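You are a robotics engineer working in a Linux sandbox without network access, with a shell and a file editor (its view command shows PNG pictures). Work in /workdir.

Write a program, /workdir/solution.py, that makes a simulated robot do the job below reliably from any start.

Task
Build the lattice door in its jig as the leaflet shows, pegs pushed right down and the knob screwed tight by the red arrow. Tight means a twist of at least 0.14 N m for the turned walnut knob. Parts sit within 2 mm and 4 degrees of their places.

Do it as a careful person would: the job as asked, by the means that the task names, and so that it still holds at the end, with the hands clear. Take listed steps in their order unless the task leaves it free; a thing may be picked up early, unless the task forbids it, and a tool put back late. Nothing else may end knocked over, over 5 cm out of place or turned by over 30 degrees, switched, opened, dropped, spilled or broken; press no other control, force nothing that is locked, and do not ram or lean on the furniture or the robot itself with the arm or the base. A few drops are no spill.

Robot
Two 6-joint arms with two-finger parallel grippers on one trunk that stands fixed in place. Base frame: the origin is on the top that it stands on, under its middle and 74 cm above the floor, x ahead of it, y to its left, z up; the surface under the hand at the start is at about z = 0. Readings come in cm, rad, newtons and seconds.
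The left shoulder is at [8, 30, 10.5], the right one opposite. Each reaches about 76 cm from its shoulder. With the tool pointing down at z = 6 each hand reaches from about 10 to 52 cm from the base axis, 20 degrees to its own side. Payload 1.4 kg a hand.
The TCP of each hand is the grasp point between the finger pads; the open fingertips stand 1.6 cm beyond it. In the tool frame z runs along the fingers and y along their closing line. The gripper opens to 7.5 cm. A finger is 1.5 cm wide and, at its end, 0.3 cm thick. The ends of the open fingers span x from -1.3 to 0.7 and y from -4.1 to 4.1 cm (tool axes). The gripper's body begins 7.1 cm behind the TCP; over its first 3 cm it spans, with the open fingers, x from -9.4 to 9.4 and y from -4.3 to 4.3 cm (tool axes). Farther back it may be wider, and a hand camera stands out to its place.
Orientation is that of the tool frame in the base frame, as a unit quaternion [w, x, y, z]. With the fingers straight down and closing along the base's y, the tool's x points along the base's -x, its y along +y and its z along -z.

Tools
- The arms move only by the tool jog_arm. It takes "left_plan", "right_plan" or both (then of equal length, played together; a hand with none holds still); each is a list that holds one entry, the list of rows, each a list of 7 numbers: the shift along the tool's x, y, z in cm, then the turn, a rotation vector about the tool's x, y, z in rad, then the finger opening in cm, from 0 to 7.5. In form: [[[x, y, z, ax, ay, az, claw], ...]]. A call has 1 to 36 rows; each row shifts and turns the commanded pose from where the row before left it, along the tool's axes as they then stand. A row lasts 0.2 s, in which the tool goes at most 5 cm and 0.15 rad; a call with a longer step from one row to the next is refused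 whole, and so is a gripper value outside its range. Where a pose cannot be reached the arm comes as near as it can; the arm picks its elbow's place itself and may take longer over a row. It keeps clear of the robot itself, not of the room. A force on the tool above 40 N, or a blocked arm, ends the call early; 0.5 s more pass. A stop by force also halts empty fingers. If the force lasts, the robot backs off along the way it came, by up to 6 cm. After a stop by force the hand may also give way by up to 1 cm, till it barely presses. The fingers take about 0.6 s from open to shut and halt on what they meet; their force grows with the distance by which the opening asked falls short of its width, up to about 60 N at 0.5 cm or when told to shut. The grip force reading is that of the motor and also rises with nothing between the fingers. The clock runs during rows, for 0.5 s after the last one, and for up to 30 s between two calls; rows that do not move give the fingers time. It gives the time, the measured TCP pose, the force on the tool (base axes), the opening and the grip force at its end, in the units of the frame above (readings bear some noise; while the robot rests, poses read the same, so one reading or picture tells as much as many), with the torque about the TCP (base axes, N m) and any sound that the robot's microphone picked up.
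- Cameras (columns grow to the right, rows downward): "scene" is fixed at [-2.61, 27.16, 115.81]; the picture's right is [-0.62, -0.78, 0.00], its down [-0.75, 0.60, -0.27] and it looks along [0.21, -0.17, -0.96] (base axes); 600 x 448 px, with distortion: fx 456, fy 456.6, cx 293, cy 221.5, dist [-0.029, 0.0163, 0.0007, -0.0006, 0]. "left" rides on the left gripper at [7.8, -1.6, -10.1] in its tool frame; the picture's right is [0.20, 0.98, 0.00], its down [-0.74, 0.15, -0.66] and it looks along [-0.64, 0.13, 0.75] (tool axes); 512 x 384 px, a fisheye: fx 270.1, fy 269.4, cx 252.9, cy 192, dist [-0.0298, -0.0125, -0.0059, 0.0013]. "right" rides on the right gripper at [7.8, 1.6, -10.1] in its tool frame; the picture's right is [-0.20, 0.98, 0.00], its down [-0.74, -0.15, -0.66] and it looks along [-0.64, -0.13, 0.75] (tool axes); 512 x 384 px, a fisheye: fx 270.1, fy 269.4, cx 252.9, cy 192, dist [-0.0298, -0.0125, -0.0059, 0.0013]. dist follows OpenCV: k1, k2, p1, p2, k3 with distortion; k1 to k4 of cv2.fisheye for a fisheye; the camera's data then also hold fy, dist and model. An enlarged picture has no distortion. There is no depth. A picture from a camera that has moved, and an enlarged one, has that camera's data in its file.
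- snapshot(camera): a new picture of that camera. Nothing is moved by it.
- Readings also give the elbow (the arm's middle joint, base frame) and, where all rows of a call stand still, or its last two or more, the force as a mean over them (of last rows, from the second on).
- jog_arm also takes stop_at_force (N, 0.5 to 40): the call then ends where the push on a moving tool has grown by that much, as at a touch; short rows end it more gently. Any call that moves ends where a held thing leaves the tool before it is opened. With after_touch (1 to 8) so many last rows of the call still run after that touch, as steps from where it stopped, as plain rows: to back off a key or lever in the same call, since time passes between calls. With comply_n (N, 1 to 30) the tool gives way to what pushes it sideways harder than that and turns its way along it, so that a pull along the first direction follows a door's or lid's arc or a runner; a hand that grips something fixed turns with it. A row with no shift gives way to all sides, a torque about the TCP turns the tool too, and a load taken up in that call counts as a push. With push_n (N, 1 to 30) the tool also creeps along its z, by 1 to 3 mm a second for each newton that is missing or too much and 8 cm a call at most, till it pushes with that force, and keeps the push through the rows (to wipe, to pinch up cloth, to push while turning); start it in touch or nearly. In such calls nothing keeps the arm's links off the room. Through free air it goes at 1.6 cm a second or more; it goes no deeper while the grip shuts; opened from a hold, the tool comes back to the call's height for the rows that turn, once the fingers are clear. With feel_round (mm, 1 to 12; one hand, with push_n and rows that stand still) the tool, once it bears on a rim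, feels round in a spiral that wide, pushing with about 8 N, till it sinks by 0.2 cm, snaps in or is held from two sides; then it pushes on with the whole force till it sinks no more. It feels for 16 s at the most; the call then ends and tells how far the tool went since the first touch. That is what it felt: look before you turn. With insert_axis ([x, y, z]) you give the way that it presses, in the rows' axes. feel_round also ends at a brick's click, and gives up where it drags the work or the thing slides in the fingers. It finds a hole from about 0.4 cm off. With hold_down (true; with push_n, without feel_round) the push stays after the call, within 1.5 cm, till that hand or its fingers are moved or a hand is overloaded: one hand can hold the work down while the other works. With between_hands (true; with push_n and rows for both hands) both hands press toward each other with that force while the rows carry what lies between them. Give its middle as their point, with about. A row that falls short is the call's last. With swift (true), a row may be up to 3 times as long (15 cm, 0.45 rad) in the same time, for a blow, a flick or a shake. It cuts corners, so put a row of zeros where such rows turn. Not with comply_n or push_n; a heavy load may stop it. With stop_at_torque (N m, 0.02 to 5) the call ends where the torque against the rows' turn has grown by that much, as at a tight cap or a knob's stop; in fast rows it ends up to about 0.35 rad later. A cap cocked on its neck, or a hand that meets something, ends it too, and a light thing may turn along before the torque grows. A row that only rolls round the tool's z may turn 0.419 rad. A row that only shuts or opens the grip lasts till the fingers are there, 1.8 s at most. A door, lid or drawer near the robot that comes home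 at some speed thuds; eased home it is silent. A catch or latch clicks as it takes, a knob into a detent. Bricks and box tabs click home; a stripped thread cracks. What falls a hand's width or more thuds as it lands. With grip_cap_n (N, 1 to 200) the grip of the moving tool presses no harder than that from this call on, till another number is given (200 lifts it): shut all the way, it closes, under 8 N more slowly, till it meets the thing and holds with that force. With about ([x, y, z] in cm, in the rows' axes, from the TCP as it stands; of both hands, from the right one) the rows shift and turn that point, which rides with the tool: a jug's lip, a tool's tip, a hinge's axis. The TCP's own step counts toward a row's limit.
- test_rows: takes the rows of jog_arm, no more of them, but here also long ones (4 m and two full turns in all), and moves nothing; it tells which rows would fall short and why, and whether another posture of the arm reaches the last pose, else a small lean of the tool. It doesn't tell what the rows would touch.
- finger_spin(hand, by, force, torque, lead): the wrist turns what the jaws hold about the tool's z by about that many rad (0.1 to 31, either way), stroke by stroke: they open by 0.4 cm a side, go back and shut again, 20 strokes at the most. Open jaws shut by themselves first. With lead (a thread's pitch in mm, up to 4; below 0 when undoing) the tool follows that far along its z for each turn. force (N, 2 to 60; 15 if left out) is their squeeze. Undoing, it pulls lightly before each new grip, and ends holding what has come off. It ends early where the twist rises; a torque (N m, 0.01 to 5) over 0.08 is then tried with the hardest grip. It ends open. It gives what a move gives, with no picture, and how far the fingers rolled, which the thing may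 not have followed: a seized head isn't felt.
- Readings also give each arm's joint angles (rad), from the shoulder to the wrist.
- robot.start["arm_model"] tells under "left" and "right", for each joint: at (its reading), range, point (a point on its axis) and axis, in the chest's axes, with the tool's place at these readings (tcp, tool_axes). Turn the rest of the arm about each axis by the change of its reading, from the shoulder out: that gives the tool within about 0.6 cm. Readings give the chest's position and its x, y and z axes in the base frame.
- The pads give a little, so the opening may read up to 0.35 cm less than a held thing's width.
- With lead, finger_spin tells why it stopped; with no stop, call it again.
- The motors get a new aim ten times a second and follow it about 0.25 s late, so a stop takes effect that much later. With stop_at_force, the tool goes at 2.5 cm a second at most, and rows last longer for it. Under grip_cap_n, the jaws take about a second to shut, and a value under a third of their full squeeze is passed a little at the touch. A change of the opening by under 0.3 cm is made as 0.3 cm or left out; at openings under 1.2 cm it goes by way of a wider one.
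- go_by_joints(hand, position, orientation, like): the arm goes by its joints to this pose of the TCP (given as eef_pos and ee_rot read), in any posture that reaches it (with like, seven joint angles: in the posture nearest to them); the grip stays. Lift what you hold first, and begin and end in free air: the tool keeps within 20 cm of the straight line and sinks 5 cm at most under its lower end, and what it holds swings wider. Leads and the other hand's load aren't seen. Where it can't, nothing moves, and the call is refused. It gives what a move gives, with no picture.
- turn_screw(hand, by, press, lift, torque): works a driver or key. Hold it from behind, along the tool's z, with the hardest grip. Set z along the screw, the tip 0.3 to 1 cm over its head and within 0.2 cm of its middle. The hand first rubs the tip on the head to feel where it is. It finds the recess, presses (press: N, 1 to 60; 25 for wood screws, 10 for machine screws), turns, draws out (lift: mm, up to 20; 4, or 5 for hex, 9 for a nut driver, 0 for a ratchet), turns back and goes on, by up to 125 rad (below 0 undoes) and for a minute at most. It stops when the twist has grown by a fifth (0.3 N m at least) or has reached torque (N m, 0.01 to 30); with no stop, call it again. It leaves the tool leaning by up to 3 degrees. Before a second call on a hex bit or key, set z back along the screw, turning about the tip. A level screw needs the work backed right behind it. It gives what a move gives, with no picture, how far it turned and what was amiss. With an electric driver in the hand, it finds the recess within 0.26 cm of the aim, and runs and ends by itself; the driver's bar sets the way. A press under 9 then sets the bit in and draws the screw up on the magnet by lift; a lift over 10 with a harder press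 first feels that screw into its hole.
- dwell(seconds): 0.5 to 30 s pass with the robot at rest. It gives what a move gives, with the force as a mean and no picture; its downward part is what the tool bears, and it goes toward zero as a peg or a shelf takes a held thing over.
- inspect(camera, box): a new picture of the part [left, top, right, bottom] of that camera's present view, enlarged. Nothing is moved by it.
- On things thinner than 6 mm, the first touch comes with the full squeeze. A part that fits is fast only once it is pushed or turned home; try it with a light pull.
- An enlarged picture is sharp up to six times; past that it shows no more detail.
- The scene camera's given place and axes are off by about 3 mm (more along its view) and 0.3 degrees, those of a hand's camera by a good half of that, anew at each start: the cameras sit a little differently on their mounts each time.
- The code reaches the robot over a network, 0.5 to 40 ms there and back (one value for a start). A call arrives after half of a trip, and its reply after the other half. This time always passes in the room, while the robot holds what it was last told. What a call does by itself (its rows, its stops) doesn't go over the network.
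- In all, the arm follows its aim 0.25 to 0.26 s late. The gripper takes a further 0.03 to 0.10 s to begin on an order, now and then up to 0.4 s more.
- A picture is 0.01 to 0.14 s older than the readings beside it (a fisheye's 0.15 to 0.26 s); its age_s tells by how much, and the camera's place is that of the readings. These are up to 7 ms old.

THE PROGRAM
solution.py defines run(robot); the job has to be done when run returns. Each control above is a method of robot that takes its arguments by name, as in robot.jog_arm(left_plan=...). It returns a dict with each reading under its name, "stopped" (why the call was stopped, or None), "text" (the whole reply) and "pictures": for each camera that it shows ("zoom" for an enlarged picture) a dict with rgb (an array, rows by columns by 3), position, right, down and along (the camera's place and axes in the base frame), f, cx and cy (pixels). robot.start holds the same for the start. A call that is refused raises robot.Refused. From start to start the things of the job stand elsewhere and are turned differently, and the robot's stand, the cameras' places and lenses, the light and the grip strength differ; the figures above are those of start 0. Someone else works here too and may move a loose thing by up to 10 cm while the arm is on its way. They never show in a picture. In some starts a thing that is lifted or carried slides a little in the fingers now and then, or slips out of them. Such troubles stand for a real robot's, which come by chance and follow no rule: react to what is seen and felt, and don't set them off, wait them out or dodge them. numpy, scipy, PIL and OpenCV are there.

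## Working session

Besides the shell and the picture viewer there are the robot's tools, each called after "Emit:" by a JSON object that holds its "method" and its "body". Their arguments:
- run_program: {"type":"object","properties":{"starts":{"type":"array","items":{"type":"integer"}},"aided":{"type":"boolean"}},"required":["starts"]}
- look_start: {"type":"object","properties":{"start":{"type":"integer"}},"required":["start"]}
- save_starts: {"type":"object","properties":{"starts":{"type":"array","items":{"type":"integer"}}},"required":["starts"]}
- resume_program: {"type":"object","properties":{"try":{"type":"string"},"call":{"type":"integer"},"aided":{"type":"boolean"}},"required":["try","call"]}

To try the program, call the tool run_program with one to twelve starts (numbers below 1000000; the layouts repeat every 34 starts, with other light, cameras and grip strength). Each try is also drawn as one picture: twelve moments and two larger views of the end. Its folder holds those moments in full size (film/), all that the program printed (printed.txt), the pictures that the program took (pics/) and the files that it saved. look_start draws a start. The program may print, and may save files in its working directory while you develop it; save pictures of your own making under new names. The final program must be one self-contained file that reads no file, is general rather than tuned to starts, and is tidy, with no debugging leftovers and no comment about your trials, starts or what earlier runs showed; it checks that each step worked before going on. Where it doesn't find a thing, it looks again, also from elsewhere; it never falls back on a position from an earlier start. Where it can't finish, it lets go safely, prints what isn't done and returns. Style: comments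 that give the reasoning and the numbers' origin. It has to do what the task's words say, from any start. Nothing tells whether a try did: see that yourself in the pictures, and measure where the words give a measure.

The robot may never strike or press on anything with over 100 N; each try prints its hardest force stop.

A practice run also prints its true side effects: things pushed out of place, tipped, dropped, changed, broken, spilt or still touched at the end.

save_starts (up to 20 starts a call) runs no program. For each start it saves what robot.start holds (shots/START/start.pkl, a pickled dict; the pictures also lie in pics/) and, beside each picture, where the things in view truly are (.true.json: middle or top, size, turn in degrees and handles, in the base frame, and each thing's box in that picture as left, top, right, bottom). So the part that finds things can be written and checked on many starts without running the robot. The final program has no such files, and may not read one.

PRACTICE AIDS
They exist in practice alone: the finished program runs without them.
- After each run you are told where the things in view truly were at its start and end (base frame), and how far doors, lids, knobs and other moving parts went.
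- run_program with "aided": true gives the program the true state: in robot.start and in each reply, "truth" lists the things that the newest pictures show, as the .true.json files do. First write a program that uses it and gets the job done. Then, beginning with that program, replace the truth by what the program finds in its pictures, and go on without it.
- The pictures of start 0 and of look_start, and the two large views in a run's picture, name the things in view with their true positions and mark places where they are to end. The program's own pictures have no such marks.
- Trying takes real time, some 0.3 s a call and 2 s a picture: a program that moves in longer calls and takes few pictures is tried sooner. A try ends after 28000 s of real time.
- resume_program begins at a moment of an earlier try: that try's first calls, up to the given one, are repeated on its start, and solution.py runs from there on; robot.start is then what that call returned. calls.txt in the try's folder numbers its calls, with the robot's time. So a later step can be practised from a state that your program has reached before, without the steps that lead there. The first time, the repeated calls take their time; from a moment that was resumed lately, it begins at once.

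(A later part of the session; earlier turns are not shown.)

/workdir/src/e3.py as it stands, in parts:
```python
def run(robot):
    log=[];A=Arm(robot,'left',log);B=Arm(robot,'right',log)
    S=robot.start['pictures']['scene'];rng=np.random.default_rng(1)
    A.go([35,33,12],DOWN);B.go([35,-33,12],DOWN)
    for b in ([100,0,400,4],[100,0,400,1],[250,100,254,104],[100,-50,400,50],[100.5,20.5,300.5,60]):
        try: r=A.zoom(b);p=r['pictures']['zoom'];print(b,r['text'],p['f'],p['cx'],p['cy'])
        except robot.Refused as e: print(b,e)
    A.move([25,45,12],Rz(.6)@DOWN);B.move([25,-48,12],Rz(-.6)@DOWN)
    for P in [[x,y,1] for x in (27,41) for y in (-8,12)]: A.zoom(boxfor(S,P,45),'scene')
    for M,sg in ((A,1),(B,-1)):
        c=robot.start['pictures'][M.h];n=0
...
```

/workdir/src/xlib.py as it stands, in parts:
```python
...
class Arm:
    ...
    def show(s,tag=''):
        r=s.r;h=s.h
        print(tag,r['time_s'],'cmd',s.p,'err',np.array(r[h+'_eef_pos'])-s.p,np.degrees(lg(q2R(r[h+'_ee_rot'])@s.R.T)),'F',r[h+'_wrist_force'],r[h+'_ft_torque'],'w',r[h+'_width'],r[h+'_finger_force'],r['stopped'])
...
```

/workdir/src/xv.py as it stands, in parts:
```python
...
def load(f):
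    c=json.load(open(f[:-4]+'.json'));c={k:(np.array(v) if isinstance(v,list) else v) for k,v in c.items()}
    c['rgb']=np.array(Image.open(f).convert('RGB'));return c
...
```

View /workdir/tmp/a.png

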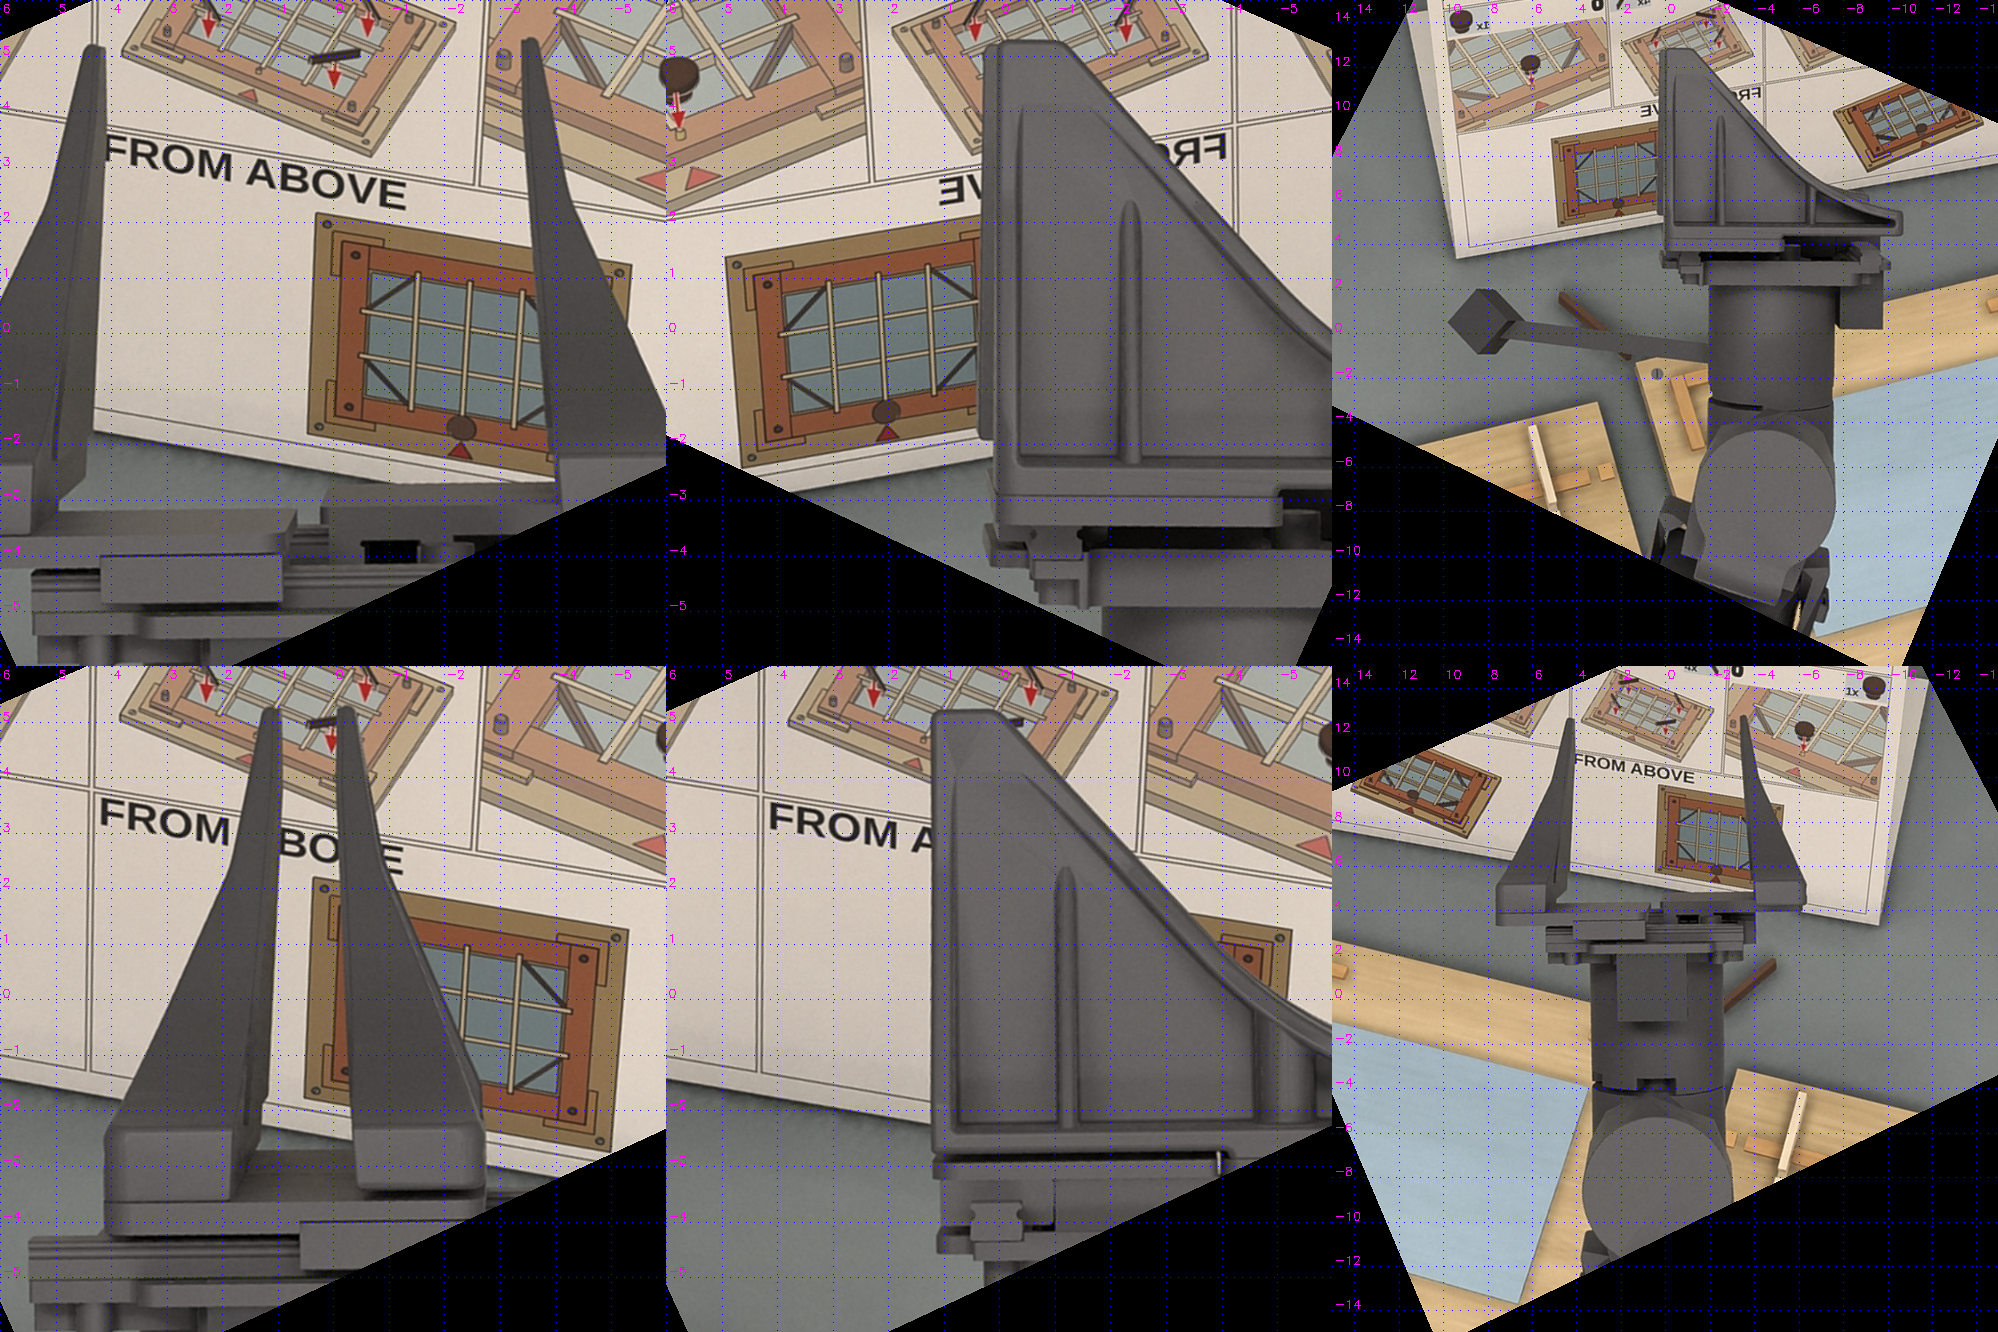

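```bash
cd /workdir
python3 - <<'E'
exec(open('/workdir/src/xv.py').read())
Y0={0:25,1:14,2:24,3:14,4:21,5:24,6:1,7:12,8:17,9:-16,10:11,11:27}
canvas=np.full((900,1800,3),255,np.uint8)
rows=[]
for s in range(34):
    st=pickle.load(open(f'/workdir/shots/{s}/start.pkl','rb'))
    for cam in ('scene','left','right'):
        c=st['pictures'][cam];im=cv2.GaussianBlur(c['rgb'].astype(np.float32),(0,0),.7)+4
        if cam!='scene':
            fing=np.median(im[230:260,95:125].reshape(-1,3),0) if cam=='left' else np.median(im[240:270,380:410].reshape(-1,3),0)
            if s<12: print(s,cam,fing,np.log(fing[0]/fing[1]).round(2),np.log(fing[1]/fing[2]).round(2),np.percentile(im[...,1],[50,99]))
        if s in (0,1,2,3,4,5,6,8,18,20) and cam!='right':
            L=np.log(im);a=L[...,0]-L[...,1];b=L[...,1]-L[...,2]
            u=np.clip((a+.35)*330,0,399).astype(int);v=np.clip((.8-b)*330,0,359).astype(int)
            o=np.full((360,400,3),255,np.uint8);H=np.zeros((360,400));np.add.at(H,(v,u),1);H=cv2.GaussianBlur(H,(0,0),1.5)
            S=np.zeros((360,400,3));np.add.at(S,(v,u),im);S=cv2.GaussianBlur(S,(0,0),1.5)/(H[...,None]+1e-9)
            w=np.clip(np.log(H*8+1)/3.5,0,1)[...,None];o=(255*(1-w)+w*S).astype(np.uint8)
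            for g in np.arange(-.2,.9,.2): o[int((.8-g)*330)%360,::4]=(0,0,255);o[::4,min(399,int((g+.35)*330))]=(0,0,255)
            cv2.putText(o,f'{s} {cam}',(5,20),0,.6,(0,0,0));rows.append(o)
Image.fromarray(np.vstack([np.hstack(rows[i:i+5]) for i in range(0,20,5)])).save('tmp/a.png')
E
```

```text
0 left [46.962 46.357 43.639] 0.01 0.06 [ 82.08  158.227]
0 right [30.772 31.867 30.711] -0.03 0.04 [ 89.981 162.154]
1 left [46.574 43.697 42.611] 0.06 0.03 [ 82.963 174.322]
1 right [36.398 34.77  32.956] 0.05 0.05 [100.288 171.821]
2 left [44.451 45.55  44.27 ] -0.02 0.03 [ 97.184 179.61 ]
2 right [39.951 37.447 34.462] 0.06 0.08 [ 93.237 154.38 ]
3 left [49.29  52.692 56.677] -0.07 -0.07 [100.471 191.226]
3 right [42.075 44.162 46.833] -0.05 -0.06 [117.821 184.217]
4 left [31.688 31.417 31.035] 0.01 0.01 [ 69.019 130.768]
4 right [37.543 38.442 37.977] -0.02 0.01 [104.263 177.644]
5 left [37.537 36.716 36.187] 0.02 0.01 [ 83.922 155.135]
5 right [35.782 35.646 34.774] 0.0 0.02 [ 93.547 169.582]
6 left [56.622 54.672 54.881] 0.04 -0.0 [ 93.573 196.789]
6 right [39.049 37.743 37.297] 0.03 0.01 [ 92.169 147.286]
7 left [42.686 41.615 41.422] 0.03 0.0 [ 76.088 152.68 ]
7 right [41.099 41.772 42.792] -0.02 -0.02 [104.657 163.872]
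8 left [36.798 37.043 38.162] -0.01 -0.03 [ 83.264 169.073]
8 right [44.545 39.363 36.912] 0.12 0.06 [117.684 192.542]
9 left [46.797 45.583 42.229] 0.03 0.08 [ 98.38  182.033]
9 right [33.114 32.061 30.416] 0.03 0.05 [ 92.956 163.974]
10 left [42.352 42.403 42.829] -0.0 -0.01 [ 78.894 161.422]
10 right [44.846 42.784 41.077] 0.05 0.04 [112.034 176.319]
11 left [40.452 41.862 42.673] -0.03 -0.02 [ 92.455 167.323]
11 right [34.68  34.512 34.57 ] 0.0 -0.0 [ 95.558 176.758]
```

View /workdir/tmp/a.png

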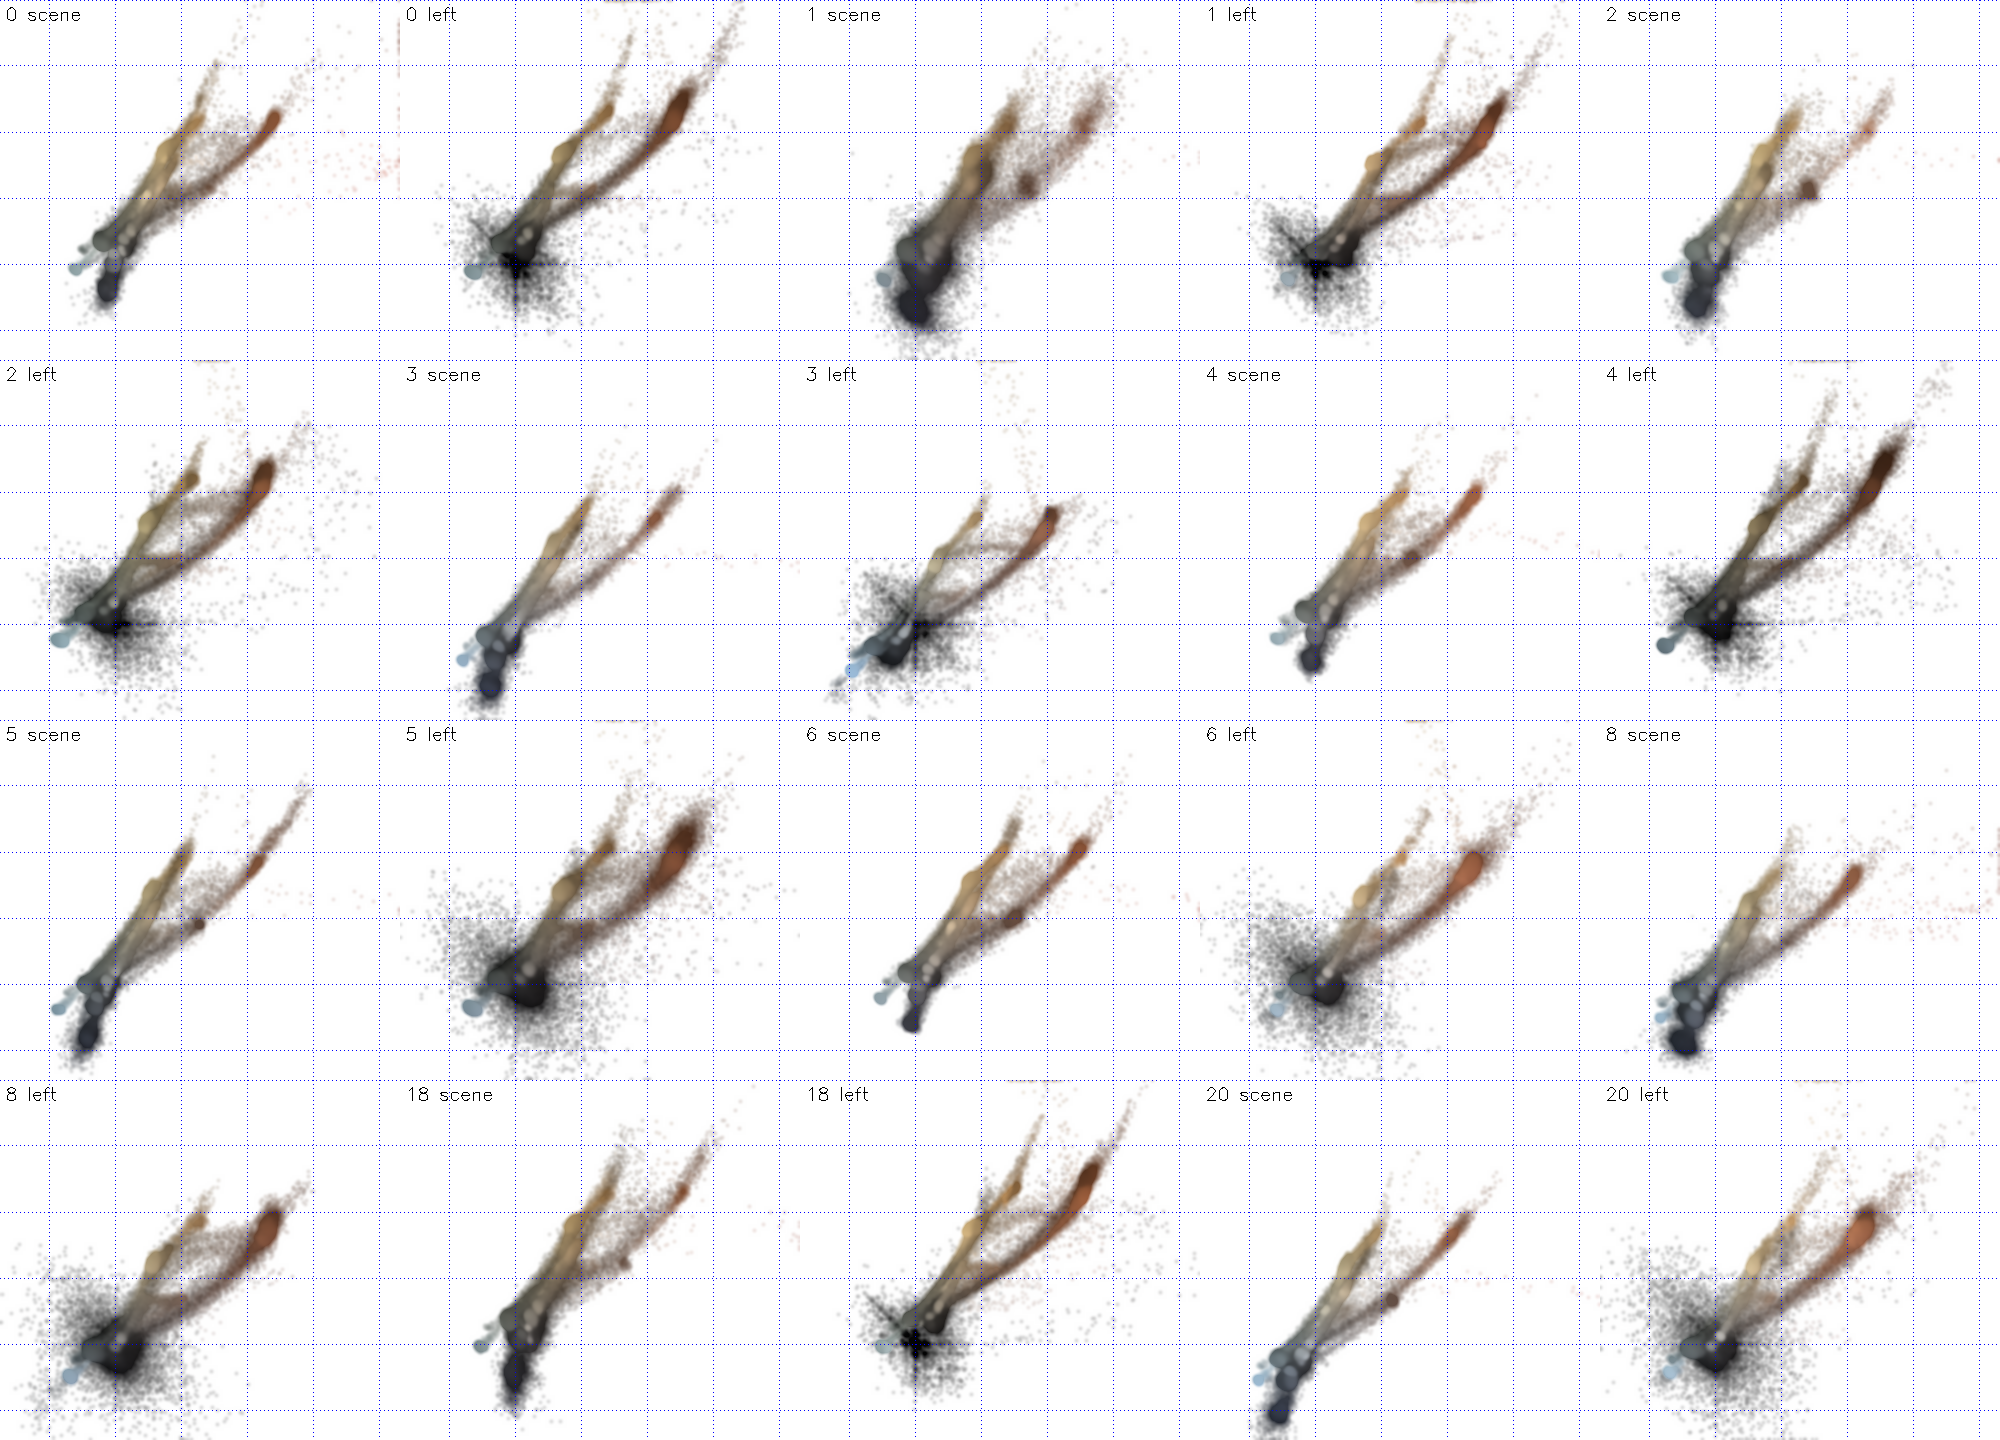

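```bash
cd /workdir; mkdir -p parts; cat > parts/00_head.py <<'E'
"""Build the lattice door in its jig.

The arms' readings are degrees off and the joints of the door have about half a millimetre of play, so the
work is guided by sight: models of the jig and of the parts are fitted to the edges in enlarged pictures.
The jig tells where a hand truly is, the fit of a held part tells how it sits in the fingers, and the hand
is moved till the part stands over its place. Lengths are in cm, angles in rad; a pose is a 4 x 4 matrix.
"""
import itertools
import math

import cv2
import numpy as np
from scipy.optimize import least_squares
from scipy.spatial import ConvexHull
from scipy.spatial.transform import Rotation

# ---------------------------------------------------------------------------------------------- geometry

X, Y, Z = np.eye(3)


def unit(v):
    return v / (np.linalg.norm(v, axis=-1, keepdims=True) + 1e-12)


def rot(vector):
    return cv2.Rodrigues(np.asarray(vector, float))[0]


def rotvec(matrix):
    return Rotation.from_matrix(matrix).as_rotvec()


def pose(place=(0, 0, 0), axes=None):
    result = np.eye(4)
    result[:3, 3] = place
    if axes is not None:
        result[:3, :3] = axes
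    return result


def turned(vector):
    return pose(axes=rot(vector))


def inv(a):
    return pose(-a[:3, :3].T @ a[:3, 3], a[:3, :3].T)


def apply(a, points):
    return np.asarray(points, float) @ a[:3, :3].T + a[:3, 3]


def shifted(a, by):
    return pose(by) @ a


def twist(six):
    """A small motion, given as three shifts and three turns, as a pose."""
    return pose(six[:3], rot(six[3:]))


def untwist(a):
    return np.concatenate([a[:3, 3], rotvec(a[:3, :3])])


def blend(a, b, share):
    """The pose that lies this share of the straight way from a to b."""
    axes = a[:3, :3] @ rot(share * rotvec(a[:3, :3].T @ b[:3, :3]))
    return pose(a[:3, 3] + share * (b[:3, 3] - a[:3, 3]), axes)


def gap(a, b):
    """The distance and the angle between two poses."""
    cosine = (np.sum(a[:3, :3] * b[:3, :3]) - 1) / 2
    return float(np.linalg.norm(a[:3, 3] - b[:3, 3])), math.acos(min(1.0, max(-1.0, cosine)))


def heading(vector):
    return math.atan2(vector[1], vector[0])


def wrap(angle):
    return (angle + math.pi) % (2 * math.pi) - math.pi


E
cat > parts/10_shapes.py <<'E'
# ------------------------------------------------------------------------------------------------ shapes

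MAT, BLACK, BLUE, PLY, BEECH, CHERRY, WALNUT, MAPLE, WHITE, OTHER = range(10)


class Block:
    """A convex piece of one material: its corners, its faces' planes and its edges."""

    def __init__(self, corners, material):
        hull = ConvexHull(corners)
        self.corners, self.material = hull.points[hull.vertices], material
        self.planes = hull.equations[np.unique(np.round(hull.equations, 5) + 0.0, axis=0, return_index=True)[1]]
        self.edges = []
        for i, (triangle, beside) in enumerate(zip(hull.simplices, hull.neighbors)):
            for k, j in enumerate(beside):
                one, other = hull.equations[i, :3], hull.equations[j, :3]
                if j > i and one @ other < 0.99999:
                    self.edges.append((*hull.points[np.delete(triangle, k)], one, other))

    def depth(self, points):
        """How far points lie inside (negative outside)."""
        return -(points @ self.planes[:, :3].T + self.planes[:, 3]).max(axis=-1)


def box(xs, ys, zs, material):
    return Block(list(itertools.product(xs, ys, zs)), material)


def lathe(profile, material, at=(0, 0)):
    """A round piece about an upright axis, from (radius, height) pairs."""
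    angles = np.arange(24) * math.pi / 12
    return Block([(at[0] + r * math.cos(a), at[1] + r * math.sin(a), z) for r, z in profile for a in angles], material)


def ring(x, y, z, radius):
    angles = np.arange(13) * math.pi / 6
    radius *= 1.025  # the middles of the twelve chords then lie on the circle
    return [(x + radius * math.cos(a), y + radius * math.sin(a), z) for a in angles]


class Shape:
    """A rigid union of blocks, with sample points along the edges that show and along marks on top faces."""

    def __init__(self, blocks, marks=(), spacing=0.3):
        self.blocks = blocks
        corners = np.vstack([b.corners for b in blocks])
        self.low, self.high = corners.min(axis=0), corners.max(axis=0)
        self.radius = np.linalg.norm(corners, axis=1).max()
        most = max(len(b.planes) for b in blocks)
        self.planes = np.array([np.resize(b.planes, (most, 4)) for b in blocks])
        lines = [(*edge, b.material) for b in blocks for edge in b.edges]
        lines += [(np.array(a), np.array(b), Z, Z, OTHER) for mark in marks for a, b in zip(mark, mark[1:])]
        rows = []
        for a, b, one, other, material in lines:
            length = np.linalg.norm(b - a)
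            count = max(math.ceil(length / spacing), 2 if length > 0.35 else 1)
            for share in (np.arange(count) + 0.5) / count:
                rows.append([*(a + share * (b - a)), *(b - a) / count, *one, *other, material])
        rows = np.array(rows)
        points, one, other = rows[:, :3], rows[:, 6:9], rows[:, 9:12]
        # An edge that lies within the union, or on a face that runs on into the next block, does not show.
        covered = [self.depth(points + 0.01 * (a - 0.5 * b)) > 0 for a, b in ((one, other), (other, one))]
        hollow = self.depth(points + 0.01 * (one + other)) > 0
        mark = rows[:, 12] == OTHER
        keep = mark | ~(covered[0] | covered[1]) | (hollow & (covered[0] != covered[1]))
        self.rows, self.hollow = rows[keep], (hollow | mark)[keep]
        self.hollow_face = np.where(covered[0][:, None], other, one)[keep]
        self.smooth = (np.sum(one * other, axis=1) > 0.85)[keep] & ~self.hollow

    def depth(self, points):
        return -(points @ self.planes[..., :3].transpose(0, 2, 1) + self.planes[:, None, :, 3]).max(axis=2).min(axis=0)

    def hides(self, eye, points, margin):
        """Which points (in the shape's frame) lie behind the shape, grown by a margin, as seen from eye."""
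        rays = points - eye
        with np.errstate(divide="ignore", invalid="ignore"):
            a, b = (self.low - margin - eye) / rays, (self.high + margin - eye) / rays
            hidden = np.maximum(np.minimum(a, b).max(axis=1), 0) < np.minimum(np.maximum(a, b).min(axis=1), 1)
            if hidden.any():
                slope = self.planes[..., :3] @ rays[hidden].T
                cross = (margin - self.planes[..., 3] - self.planes[..., :3] @ eye)[..., None] / slope
                enter, leave = np.where(slope < 0, cross, 0).max(axis=1), np.where(slope >= 0, cross, 1).min(axis=1)
                hidden[hidden] = (np.maximum(enter, 0) < np.minimum(leave, 1)).any(axis=0)
        return hidden


E
cat > parts/20_vision.py <<'E'
# ------------------------------------------------------------------------------------------------ vision

# Materials as log(R/G), log(G/B) with their scatter, and the range of log(G) about that of lit plywood.
# Adding 14 to the 8-bit values undoes the toe of the sRGB curve, so that shade leaves these ratios alone.
COLOURS = np.array([
    (-0.060, 0.015, 0.030, -1.40, -0.10),  # mat
    (0.010, 0.010, 0.030, -2.50, -0.80),  # black
    (-0.125, -0.065, 0.030, -0.70, 0.40),  # blue
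    (0.145, 0.335, 0.040, -0.90, 0.35),  # plywood
    (0.250, 0.430, 0.050, -1.10, 0.30),  # beech
    (0.460, 0.370, 0.065, -1.40, -0.10),  # cherry
    (0.230, 0.140, 0.055, -2.00, -0.65),  # walnut
    (0.070, 0.170, 0.040, -0.60, 0.60),  # maple
    (0.015, 0.025, 0.030, -0.45, 0.80),  # white
], np.float32)


def chroma(rgb):
    return np.log(rgb + np.float32(14)) @ np.array([[1, 0, 0], [-1, 1, 1], [0, -1, 0]], np.float32)


class Palette:
    """Tells materials apart for one camera, whose cast and gain are taken from the jig's plywood and panel."""

    def __init__(self):
        self.offset, self.gain, self.doubt = np.array([0, 0, math.log(150)], np.float32), 1.0, 2.0

    def learn(self, plywood, panel):
        plywood, panel = chroma(plywood), chroma(panel)
        span = COLOURS[PLY, :2] - COLOURS[BLUE, :2]
        self.gain = float((plywood - panel)[:2] @ span / (span @ span))
        middle = (plywood + panel)[:2] / 2 - self.gain * (COLOURS[PLY, :2] + COLOURS[BLUE, :2]) / 2
        self.offset, self.doubt = np.array([*middle, plywood[2]], np.float32), 1.0

    def shares(self, rgb):
        """The likelihood of each material, along a new last axis."""
        c = (chroma(rgb) - self.offset)[..., None]
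        hue = (c[..., 0, :] / self.gain - COLOURS[:, 0]) ** 2 + (c[..., 1, :] / self.gain - COLOURS[:, 1]) ** 2
        light = np.maximum(np.maximum(COLOURS[:, 3] - c[..., 2, :], c[..., 2, :] - COLOURS[:, 4]), 0)
        misfit = (hue / COLOURS[:, 2] ** 2 + (light / 0.12) ** 2) / self.doubt ** 2
        weight = (1 + misfit / 8) ** -5
        weight = np.concatenate([weight, np.full_like(weight[..., :1], 0.002)], axis=-1)
        return weight / weight.sum(axis=-1, keepdims=True)


class View:
    """A picture without distortion, the pose of its camera, and the bodies of the robot that block it."""

    def __init__(self, picture, camera, palette, blockers=()):
        self.rgb, self.f = picture["rgb"], picture["f"]
        self.centre = np.array([picture["cx"], picture["cy"]])
        self.camera, self.palette, self.blockers = camera, palette, list(blockers)
        self.size = np.array(self.rgb.shape[1::-1])

    def project(self, points):
        local = apply(inv(self.camera), points)
        return self.centre + self.f * local[..., :2] / np.maximum(local[..., 2:], 0.1)

    def inside(self, pixels, border=2):
        return np.all((pixels >= border) & (pixels <= self.size - 1 - border), axis=-1)

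    def rays(self, pixels):
        flat = (np.asarray(pixels, float) - self.centre) / self.f
        return unit(flat @ self.camera[:3, :2].T + self.camera[:3, 2])

    def on_level(self, pixels, height):
        rays = self.rays(pixels)
        return self.camera[:3, 3] + rays * ((height - self.camera[2, 3]) / np.minimum(rays[..., 2:], -0.02))

    def hidden(self, points, bodies=()):
        """Which points are behind one of the bodies, each a (shape, pose, margin), or behind the robot."""
        hidden = np.zeros(len(points), bool)
        for shape, where, margin in itertools.chain(bodies, self.blockers):
            back = inv(where)
            hidden |= shape.hides(apply(back, self.camera[:3, 3]), apply(back, points), margin)
        return hidden

    def colours(self, pixels, blur=0.0):
        image = cv2.GaussianBlur(self.rgb, (0, 0), blur) if blur else self.rgb
        grid = np.ascontiguousarray(pixels, np.float32)
        return cv2.remap(image.astype(np.float32), grid, None, cv2.INTER_LINEAR, borderMode=cv2.BORDER_REPLICATE)


class Trace:
    """The edge samples of some bodies that show in one view, and how they slide across themselves in the
    picture when all the bodies move by a small twist in a given frame."""

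    def __init__(self, view, bodies, frame, others):
        eye, found = view.camera[:3, 3], []
        for number, (shape, where) in enumerate(bodies):
            rows = shape.rows
            sight = unit(apply(inv(where), eye) - rows[:, :3])
            one, other = np.sum(rows[:, 6:9] * sight, axis=1), np.sum(rows[:, 9:12] * sight, axis=1)
            outline = ((one > 0) != (other > 0)) & ~shape.hollow
            # A crease beside a face that is seen almost edge-on merges with the outline next to it.
            crease = np.where(shape.hollow, np.sum(shape.hollow_face * sight, axis=1), np.minimum(one, other)) > 0.08
            shows = outline | (crease & ~shape.smooth)
            rows, axes = rows[shows], where[:3, :3].T
            found.append(np.column_stack([apply(where, rows[:, :3]), rows[:, 3:6] @ axes,
                                          (rows[:, 6:9] + rows[:, 9:12]) @ axes, rows[:, 12], outline[shows],
                                          np.full(len(rows), number), np.flatnonzero(shows)]))
        found = np.vstack(found)
        found = found[view.inside(view.project(found[:, :3]), 3)]
        found = found[~view.hidden(found[:, :3], [(shape, where, -0.01) for shape, where in bodies] + list(others))]
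        self.view, self.points, self.pixels = view, found[:, :3], view.project(found[:, :3])
        self.material, self.body, self.row = (found[:, k].astype(int) for k in (9, 11, 12))
        self.outline = found[:, 10] > 0
        along = (view.project(self.points + 0.01 * found[:, 3:6]) - self.pixels) * 100
        self.length = np.linalg.norm(along, axis=1)
        self.weight = np.minimum(self.length / 4, 1)  # samples less than 4 px apart tell the same thing
        self.along = unit(along)
        across = self.along[:, ::-1] * [1, -1]
        local = apply(inv(view.camera), self.points)
        push = np.column_stack([across, -np.sum(across * local[:, :2], axis=1) / local[:, 2]]) * view.f / local[:, 2:]
        push = push @ view.camera[:3, :3].T
        outward = np.where(np.sum(push * found[:, 6:9], axis=1) < 0, -1.0, 1.0)[:, None]
        self.across, push = across * outward, push * outward @ frame[:3, :3]
        self.slide = np.hstack([push, np.cross(apply(inv(frame), self.points), push)])

    def read(self, stride, reach):
        """Along each sample's normal, from -reach to reach strides: the size of the colour step, and a
        response from 0 to 1 that tells how much the place looks like this edge of this material."""
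        steps = np.arange(-reach - 2, reach + 3) * stride
        sideways = self.along * np.clip(self.length / 4, 0.5, 1.5 * stride)[:, None]
        grid = self.pixels[:, None] + steps[:, None] * self.across[:, None]
        grid = np.vstack([grid - sideways[:, None], grid, grid + sideways[:, None]])
        colour = self.view.colours(grid, 0.5 * stride if stride > 1 else 0).reshape(3, -1, len(steps), 3).mean(axis=0)
        own = np.take_along_axis(self.view.palette.shares(colour), self.material[:, None, None], axis=2)[..., 0]
        within, beyond = own[:, :-4], own[:, 4:]
        self.step = np.linalg.norm(colour[:, 3:-1] - colour[:, 1:-3], axis=2)
        contrast = self.step / (colour[:, 2:-2].mean(axis=2) + 30)
        edge = contrast ** 2 / (contrast ** 2 + 0.12 ** 2)
        crest = self.step / (cv2.dilate(self.step, np.ones((1, 3))) + 1e-6)
        edge *= crest ** 2
        fits = np.where(self.outline[:, None], within * (1 - 0.5 * beyond), 0.8 * np.minimum(within, beyond))
        fits[self.material == OTHER] = 0.7
        self.response = edge * (0.15 + 0.85 * fits)


class Fit:
    """The result of match: the motion found, its covariance, and how well the edges then agree."""

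    def __init__(self, motion, covariance=None, score=0.0, support=0.0, traces=()):
        self.motion, self.covariance, self.score, self.support, self.traces = motion, covariance, score, support, traces


def search(slide, response, weight, mean, covariance, rng):
    """The twist that puts the most samples on edges: a cross-entropy search, then a sweep along each main
    axis, since the few samples that fix a long part along its length count little in the search."""
    count, width = response.shape
    start = np.arange(count) * width
    root = np.linalg.cholesky(covariance)
    slide, weighted = (slide @ root).astype(np.float32), (response * weight[:, None]).astype(np.float32)
    centre = np.linalg.solve(root, mean)

    def merit(tries, table):
        index = np.clip(tries.astype(np.float32) @ slide.T + width / 2, 0, width - 1).astype(np.int32)
        return table.ravel()[index + start].sum(axis=1) - 0.15 * np.sum((tries - centre) ** 2, axis=1)

    best, spread = np.zeros(6), np.eye(6)
    for blur in (1.6, 1.3, 1.0, 0.8):
        table = cv2.GaussianBlur(weighted, (9, 1), blur) * blur
        tries = np.vstack([np.zeros(6), best, best + rng.standard_normal((300, 6)) @ spread.T])
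        elite = tries[np.argsort(-merit(tries, table))[:20]]
        best = elite[0]
        spread = np.linalg.cholesky((elite - best).T @ (elite - best) / len(elite) + 1e-4 * np.eye(6))
    for axis in np.tile(np.linalg.eigh(slide.T @ slide)[1].T[::-1], (2, 1)):
        tries = best + np.linspace(-1, 1, 41)[:, None] ** 3 * 3 * axis
        best = tries[np.argmax(merit(tries, table))]
    return root @ best


def polish(traces, reach, mean, covariance, start):
    """Robust least squares on the nearest edge crests, found to a fraction of a pixel."""
    slide, step, response, weight = (np.concatenate([getattr(t, name) for t in traces])
                                     for name in ("slide", "step", "response", "weight"))
    left, here, right = step[:, :-2], step[:, 1:-1], step[:, 2:]
    crests = np.arange(1 - reach, reach) + 0.5 * (left - right) / np.minimum(left - 2 * here + right, -1e-6)
    strength = np.where((here >= left) & (here > right), response[:, 1:-1], 0)
    prior, six, each = np.linalg.inv(covariance), start, np.arange(len(slide))
    for width in (1.5, 1.2, 0.9, 0.7, 0.6, 0.6):
        pull = strength * np.exp(-0.5 * ((crests - (slide @ six)[:, None]) / width) ** 2)
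        nearest = pull.argmax(axis=1)
        trust = weight * pull[each, nearest] / 0.4 ** 2  # a good crest is true to about 0.4 px
        information = slide.T @ (trust[:, None] * slide) + prior
        six = np.linalg.solve(information, slide.T @ (trust * crests[each, nearest]) + prior @ mean)
    agreed = (strength * np.exp(-0.5 * (crests - (slide @ six)[:, None]) ** 2)).max(axis=1)
    split = np.cumsum([len(t.weight) for t in traces])[:-1]
    for trace, a, b in zip(traces, np.split(agreed, split), np.split(crests[each, nearest] - slide @ six, split)):
        trace.agreed, trace.miss = a, b
    return six, np.linalg.inv(information), float(agreed @ weight), float(weight.sum())


def match(views, bodies, frame, doubt, others=()):
    """Find the common motion of the bodies, each a (shape, pose), that lays their edges on those in the
    views. doubt holds the standard deviations (or the covariance) of that motion's twist in the given frame."""
    prior = np.diag(np.square(doubt)) if np.ndim(doubt) == 1 else doubt
    rng, total, window, result = np.random.default_rng(0), np.eye(4), prior, Fit(np.eye(4))
    settled = 0
    for _ in range(7):
        motion = frame @ total @ inv(frame)
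        moved = [(shape, motion @ where) for shape, where in bodies]
        traces = [t for t in (Trace(view, moved, frame @ total, others) for view in views) if len(t.weight)]
        if sum(len(t.weight) for t in traces) < 6:
            return Fit(np.eye(4))
        slide = np.vstack([t.slide for t in traces])
        scatter = np.percentile(np.sqrt(np.sum(slide @ window * slide, axis=1)), 85)
        stride, mean = max(1.0, scatter / 5), -untwist(total)
        reach = 4 if settled else int(np.clip(3 * scatter / stride + 2, 5, 15))
        for trace in traces:
            trace.read(stride, reach)
        six = np.zeros(6)
        if not settled:
            six = search(slide / stride, np.vstack([t.response for t in traces]),
                         np.concatenate([t.weight for t in traces]), mean if window is prior else six, window, rng)
        if stride > 1:
            # What is left to search is about a stride across the edges, and no more than before along them.
            left = np.linalg.inv(slide.T @ slide / len(slide) / (0.9 * stride) ** 2 + np.linalg.inv(window))
            total, window = total @ twist(six), (left + left.T) / 2
            continue
        six, covariance, agreed, weight = polish(traces, reach, mean, prior, six)
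        total = total @ twist(six)
        result = Fit(frame @ total @ inv(frame), covariance, agreed / weight, weight, traces)
        settled += 1
        if np.abs(slide @ six).max() < 1.0 or settled > 2:
            break
        window = 0.01 * window if scatter > 0.5 else window
    return result


E
cat > src/dv.py <<'E'
# dev helpers
import glob, pickle, json, time, sys, os
from PIL import Image
def _load_parts(upto=99):
    for f in sorted(glob.glob('/workdir/parts/*.py')):
        if int(os.path.basename(f)[:2])<=upto: exec(compile(open(f).read(),f,'exec'),globals())
_load_parts(globals().get('UPTO',99))
np.set_printoptions(precision=3,suppress=True,linewidth=200)
def campose(p):
    M=np.array([p['right'],p['down'],p['along']]).T; u,s,v=np.linalg.svd(M); return pose(p['position'],u@v)
def loadpic(f):
    c=json.load(open(f[:-4]+'.json'));c={k:(np.array(v) if isinstance(v,list) else v) for k,v in c.items()}
    c['rgb']=np.array(Image.open(f).convert('RGB'));return c
def draw(view,traces=(),k=2,gain=1.3):
    im=cv2.resize(np.clip(view.rgb*gain,0,255).astype(np.uint8),None,fx=k,fy=k,interpolation=cv2.INTER_CUBIC)
    for t in traces:
        if t.view is not view: continue
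        ag=getattr(t,'agreed',np.ones(len(t.pixels)))
        for p,a in zip(t.pixels,ag):
            cv2.circle(im,tuple(int(round(x)) for x in ((p+.5)*k-.5)*16),16,(0,255,0) if a>.3 else (255,255,0) if a>.1 else (255,0,0),-1,cv2.LINE_AA,4)
    return im
def grid(ims,cols,out='/workdir/tmp/a.png'):
    h=max(i.shape[0] for i in ims);w=max(i.shape[1] for i in ims);rows=(len(ims)+cols-1)//cols
    o=np.zeros((h*rows,w*cols,3),np.uint8)
    for j,i in enumerate(ims): o[j//cols*h:j//cols*h+i.shape[0],j%cols*w:j%cols*w+i.shape[1]]=i
    Image.fromarray(o).save(out)
E
cat > src/t1.py <<'E'
exec(open('/workdir/src/dv.py').read())
def jig_shape(d):
    H,bh,sh,bx,by,sx,sy,sw,sl=d
    blocks=[box((-12.5,12.5),(-15,15),(0,H),PLY),box((-bx,bx),(-by,by),(H,H+bh),BLUE)]
    for a in (-1,1):
        for b in (-1,1):
            blocks+=[box((a*(sx-sl),a*(sx+sw)),(b*sy,b*(sy+sw)),(H,H+sh),BEECH),box((a*sx,a*(sx+sw)),(b*(sy-sl),b*sy),(H,H+sh),BEECH)]
    return Shape(blocks,[[(-10.3,0,H),(-12.1,1.2,H),(-12.1,-1.2,H),(-10.3,0,H)]],spacing=0.53)
D0=[1.2,0.35,0.6,6.95,9.45,9.95,12.45,0.85,4.0]
def finger(s):
    return Block([(x,s*y,z) for z,xb,y0,y1 in ((1.7,-.6,0,.33),(-1.1,-3.0,0,.85),(-6,-8,0.1,2.7),(-7.5,-9.6,.1,2.7)) for x in (xb,.72) for y in (y0,y1)],BLACK)
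FING=[Shape([finger(s)],spacing=5) for s in (1,-1)]
BODY=Shape([box((-10,1),(-7,7),(-20,-6.5),BLACK)],spacing=50)
def q2R(q): return Rotation.from_quat([q[1],q[2],q[3],q[0]]).as_matrix()
if __name__=='__main__':
    log=pickle.load(open('/workdir/runs/007_start6/log.pkl','rb'))
    J=jig_shape(D0);print(len(J.rows))
    pal=Palette()
    sv=[View(l[4]['pictures']['zoom'],campose(l[4]['pictures']['zoom']),pal) for l in log if l[0]=='zoom' and l[4]['pictures']['zoom']['rgb'].shape[1]==600][:4]
    T=pose([34,1,0]);t=time.time();f=match(sv,[(J,T)],T,[1,1,.5,.005,.005,.02]);print(time.time()-t,untwist(f.motion@T),f.score,f.support)
    T=f.motion@T
    ims=[draw(v,f.traces,1) for v in sv[:2]]
    data=[];last=None
    for tag,h,p,R,r in log:
        if tag in('jog','go'): last=r;cmd=pose(p,R)
        if tag=='zoom' and r['pictures']['zoom']['rgb'].shape[1]==512 and 240<r['pictures']['zoom']['f']<290 and last[h+'_width']>7:
            data.append((h,last,cmd,r['pictures']['zoom']))
    print(len(data));out=[]
    for i,(h,r,cmd,pic) in enumerate(data):
        tool=pose(r[h+'_eef_pos'],q2R(r[h+'_ee_rot']))
        bl=[(FING[0],tool@pose([0,3.75,0]),.3),(FING[1],tool@pose([0,-3.75,0]),.3),(BODY,tool,.2)]
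        v=View(pic,campose(pic),pal,bl)
        t=time.time();f=match([v],[(J,T)],tool@pose([0,0,-8]),[.7,.7,.7,.04,.04,.05])
        true=inv(f.motion)@tool
        if i%12==0: print(i,h,'%.2f'%(time.time()-t),round(f.score,2),round(f.support),untwist(inv(tool)@true)*[1,1,1,57.3,57.3,57.3])
        if i%28==0: ims.append(draw(v,f.traces,1))
        out.append((h,r,cmd,pic,tool,true,f.score,f.support))
    pickle.dump((T,out),open('/workdir/tmp/cal.pkl','wb'))
    grid(ims,4)
E
python3 src/t1.py
```

```text
1071
0.06976318359375 [34.389  2.239 -0.003  0.    -0.003  0.005] 0.36042992906000176 936.6614648620734
170
0 left 0.02 0.44 201 [-0.425  0.131 -0.144  1.392 -0.649 -1.791]
12 left 0.03 0.38 326 [ 0.044  0.108  0.043  0.267 -0.954 -1.827]
24 left 0.03 0.43 271 [-0.004 -0.073  0.461  0.333 -0.781 -2.105]
36 left 0.03 0.36 361 [ 0.173  0.229  0.102  0.108 -0.259 -1.517]
48 left 0.02 0.47 234 [-0.159  0.284  0.006  0.594 -0.399 -1.738]
60 left 0.02 0.45 226 [ 0.258  0.265  0.024  0.098 -0.744 -1.593]
72 left 0.03 0.45 386 [ 0.042 -0.13   0.043 -0.526 -0.563 -1.533]
84 left 0.02 0.46 252 [ 0.007 -0.142  0.166 -0.238 -0.474 -1.818]
96 right 0.02 0.43 266 [-0.213 -0.514  0.27   0.445  0.252 -1.805]
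108 right 0.02 0.51 258 [ 0.01   0.253 -0.093 -0.244 -0.687 -1.555]
120 right 0.03 0.39 412 [-0.054  0.249  0.043 -0.146 -0.844 -1.763]
132 right 0.03 0.33 355 [-0.035 -0.727  0.032 -0.018  0.127 -1.459]
144 right 0.02 0.43 273 [-0.287  0.205 -0.053  0.171 -0.482 -1.734]
156 right 0.03 0.43 459 [-0.468 -0.502  0.102  0.452  0.127 -2.015]
168 right 0.04 0.41 389 [-0.477 -0.21   0.219  0.485 -0.247 -1.766]
```

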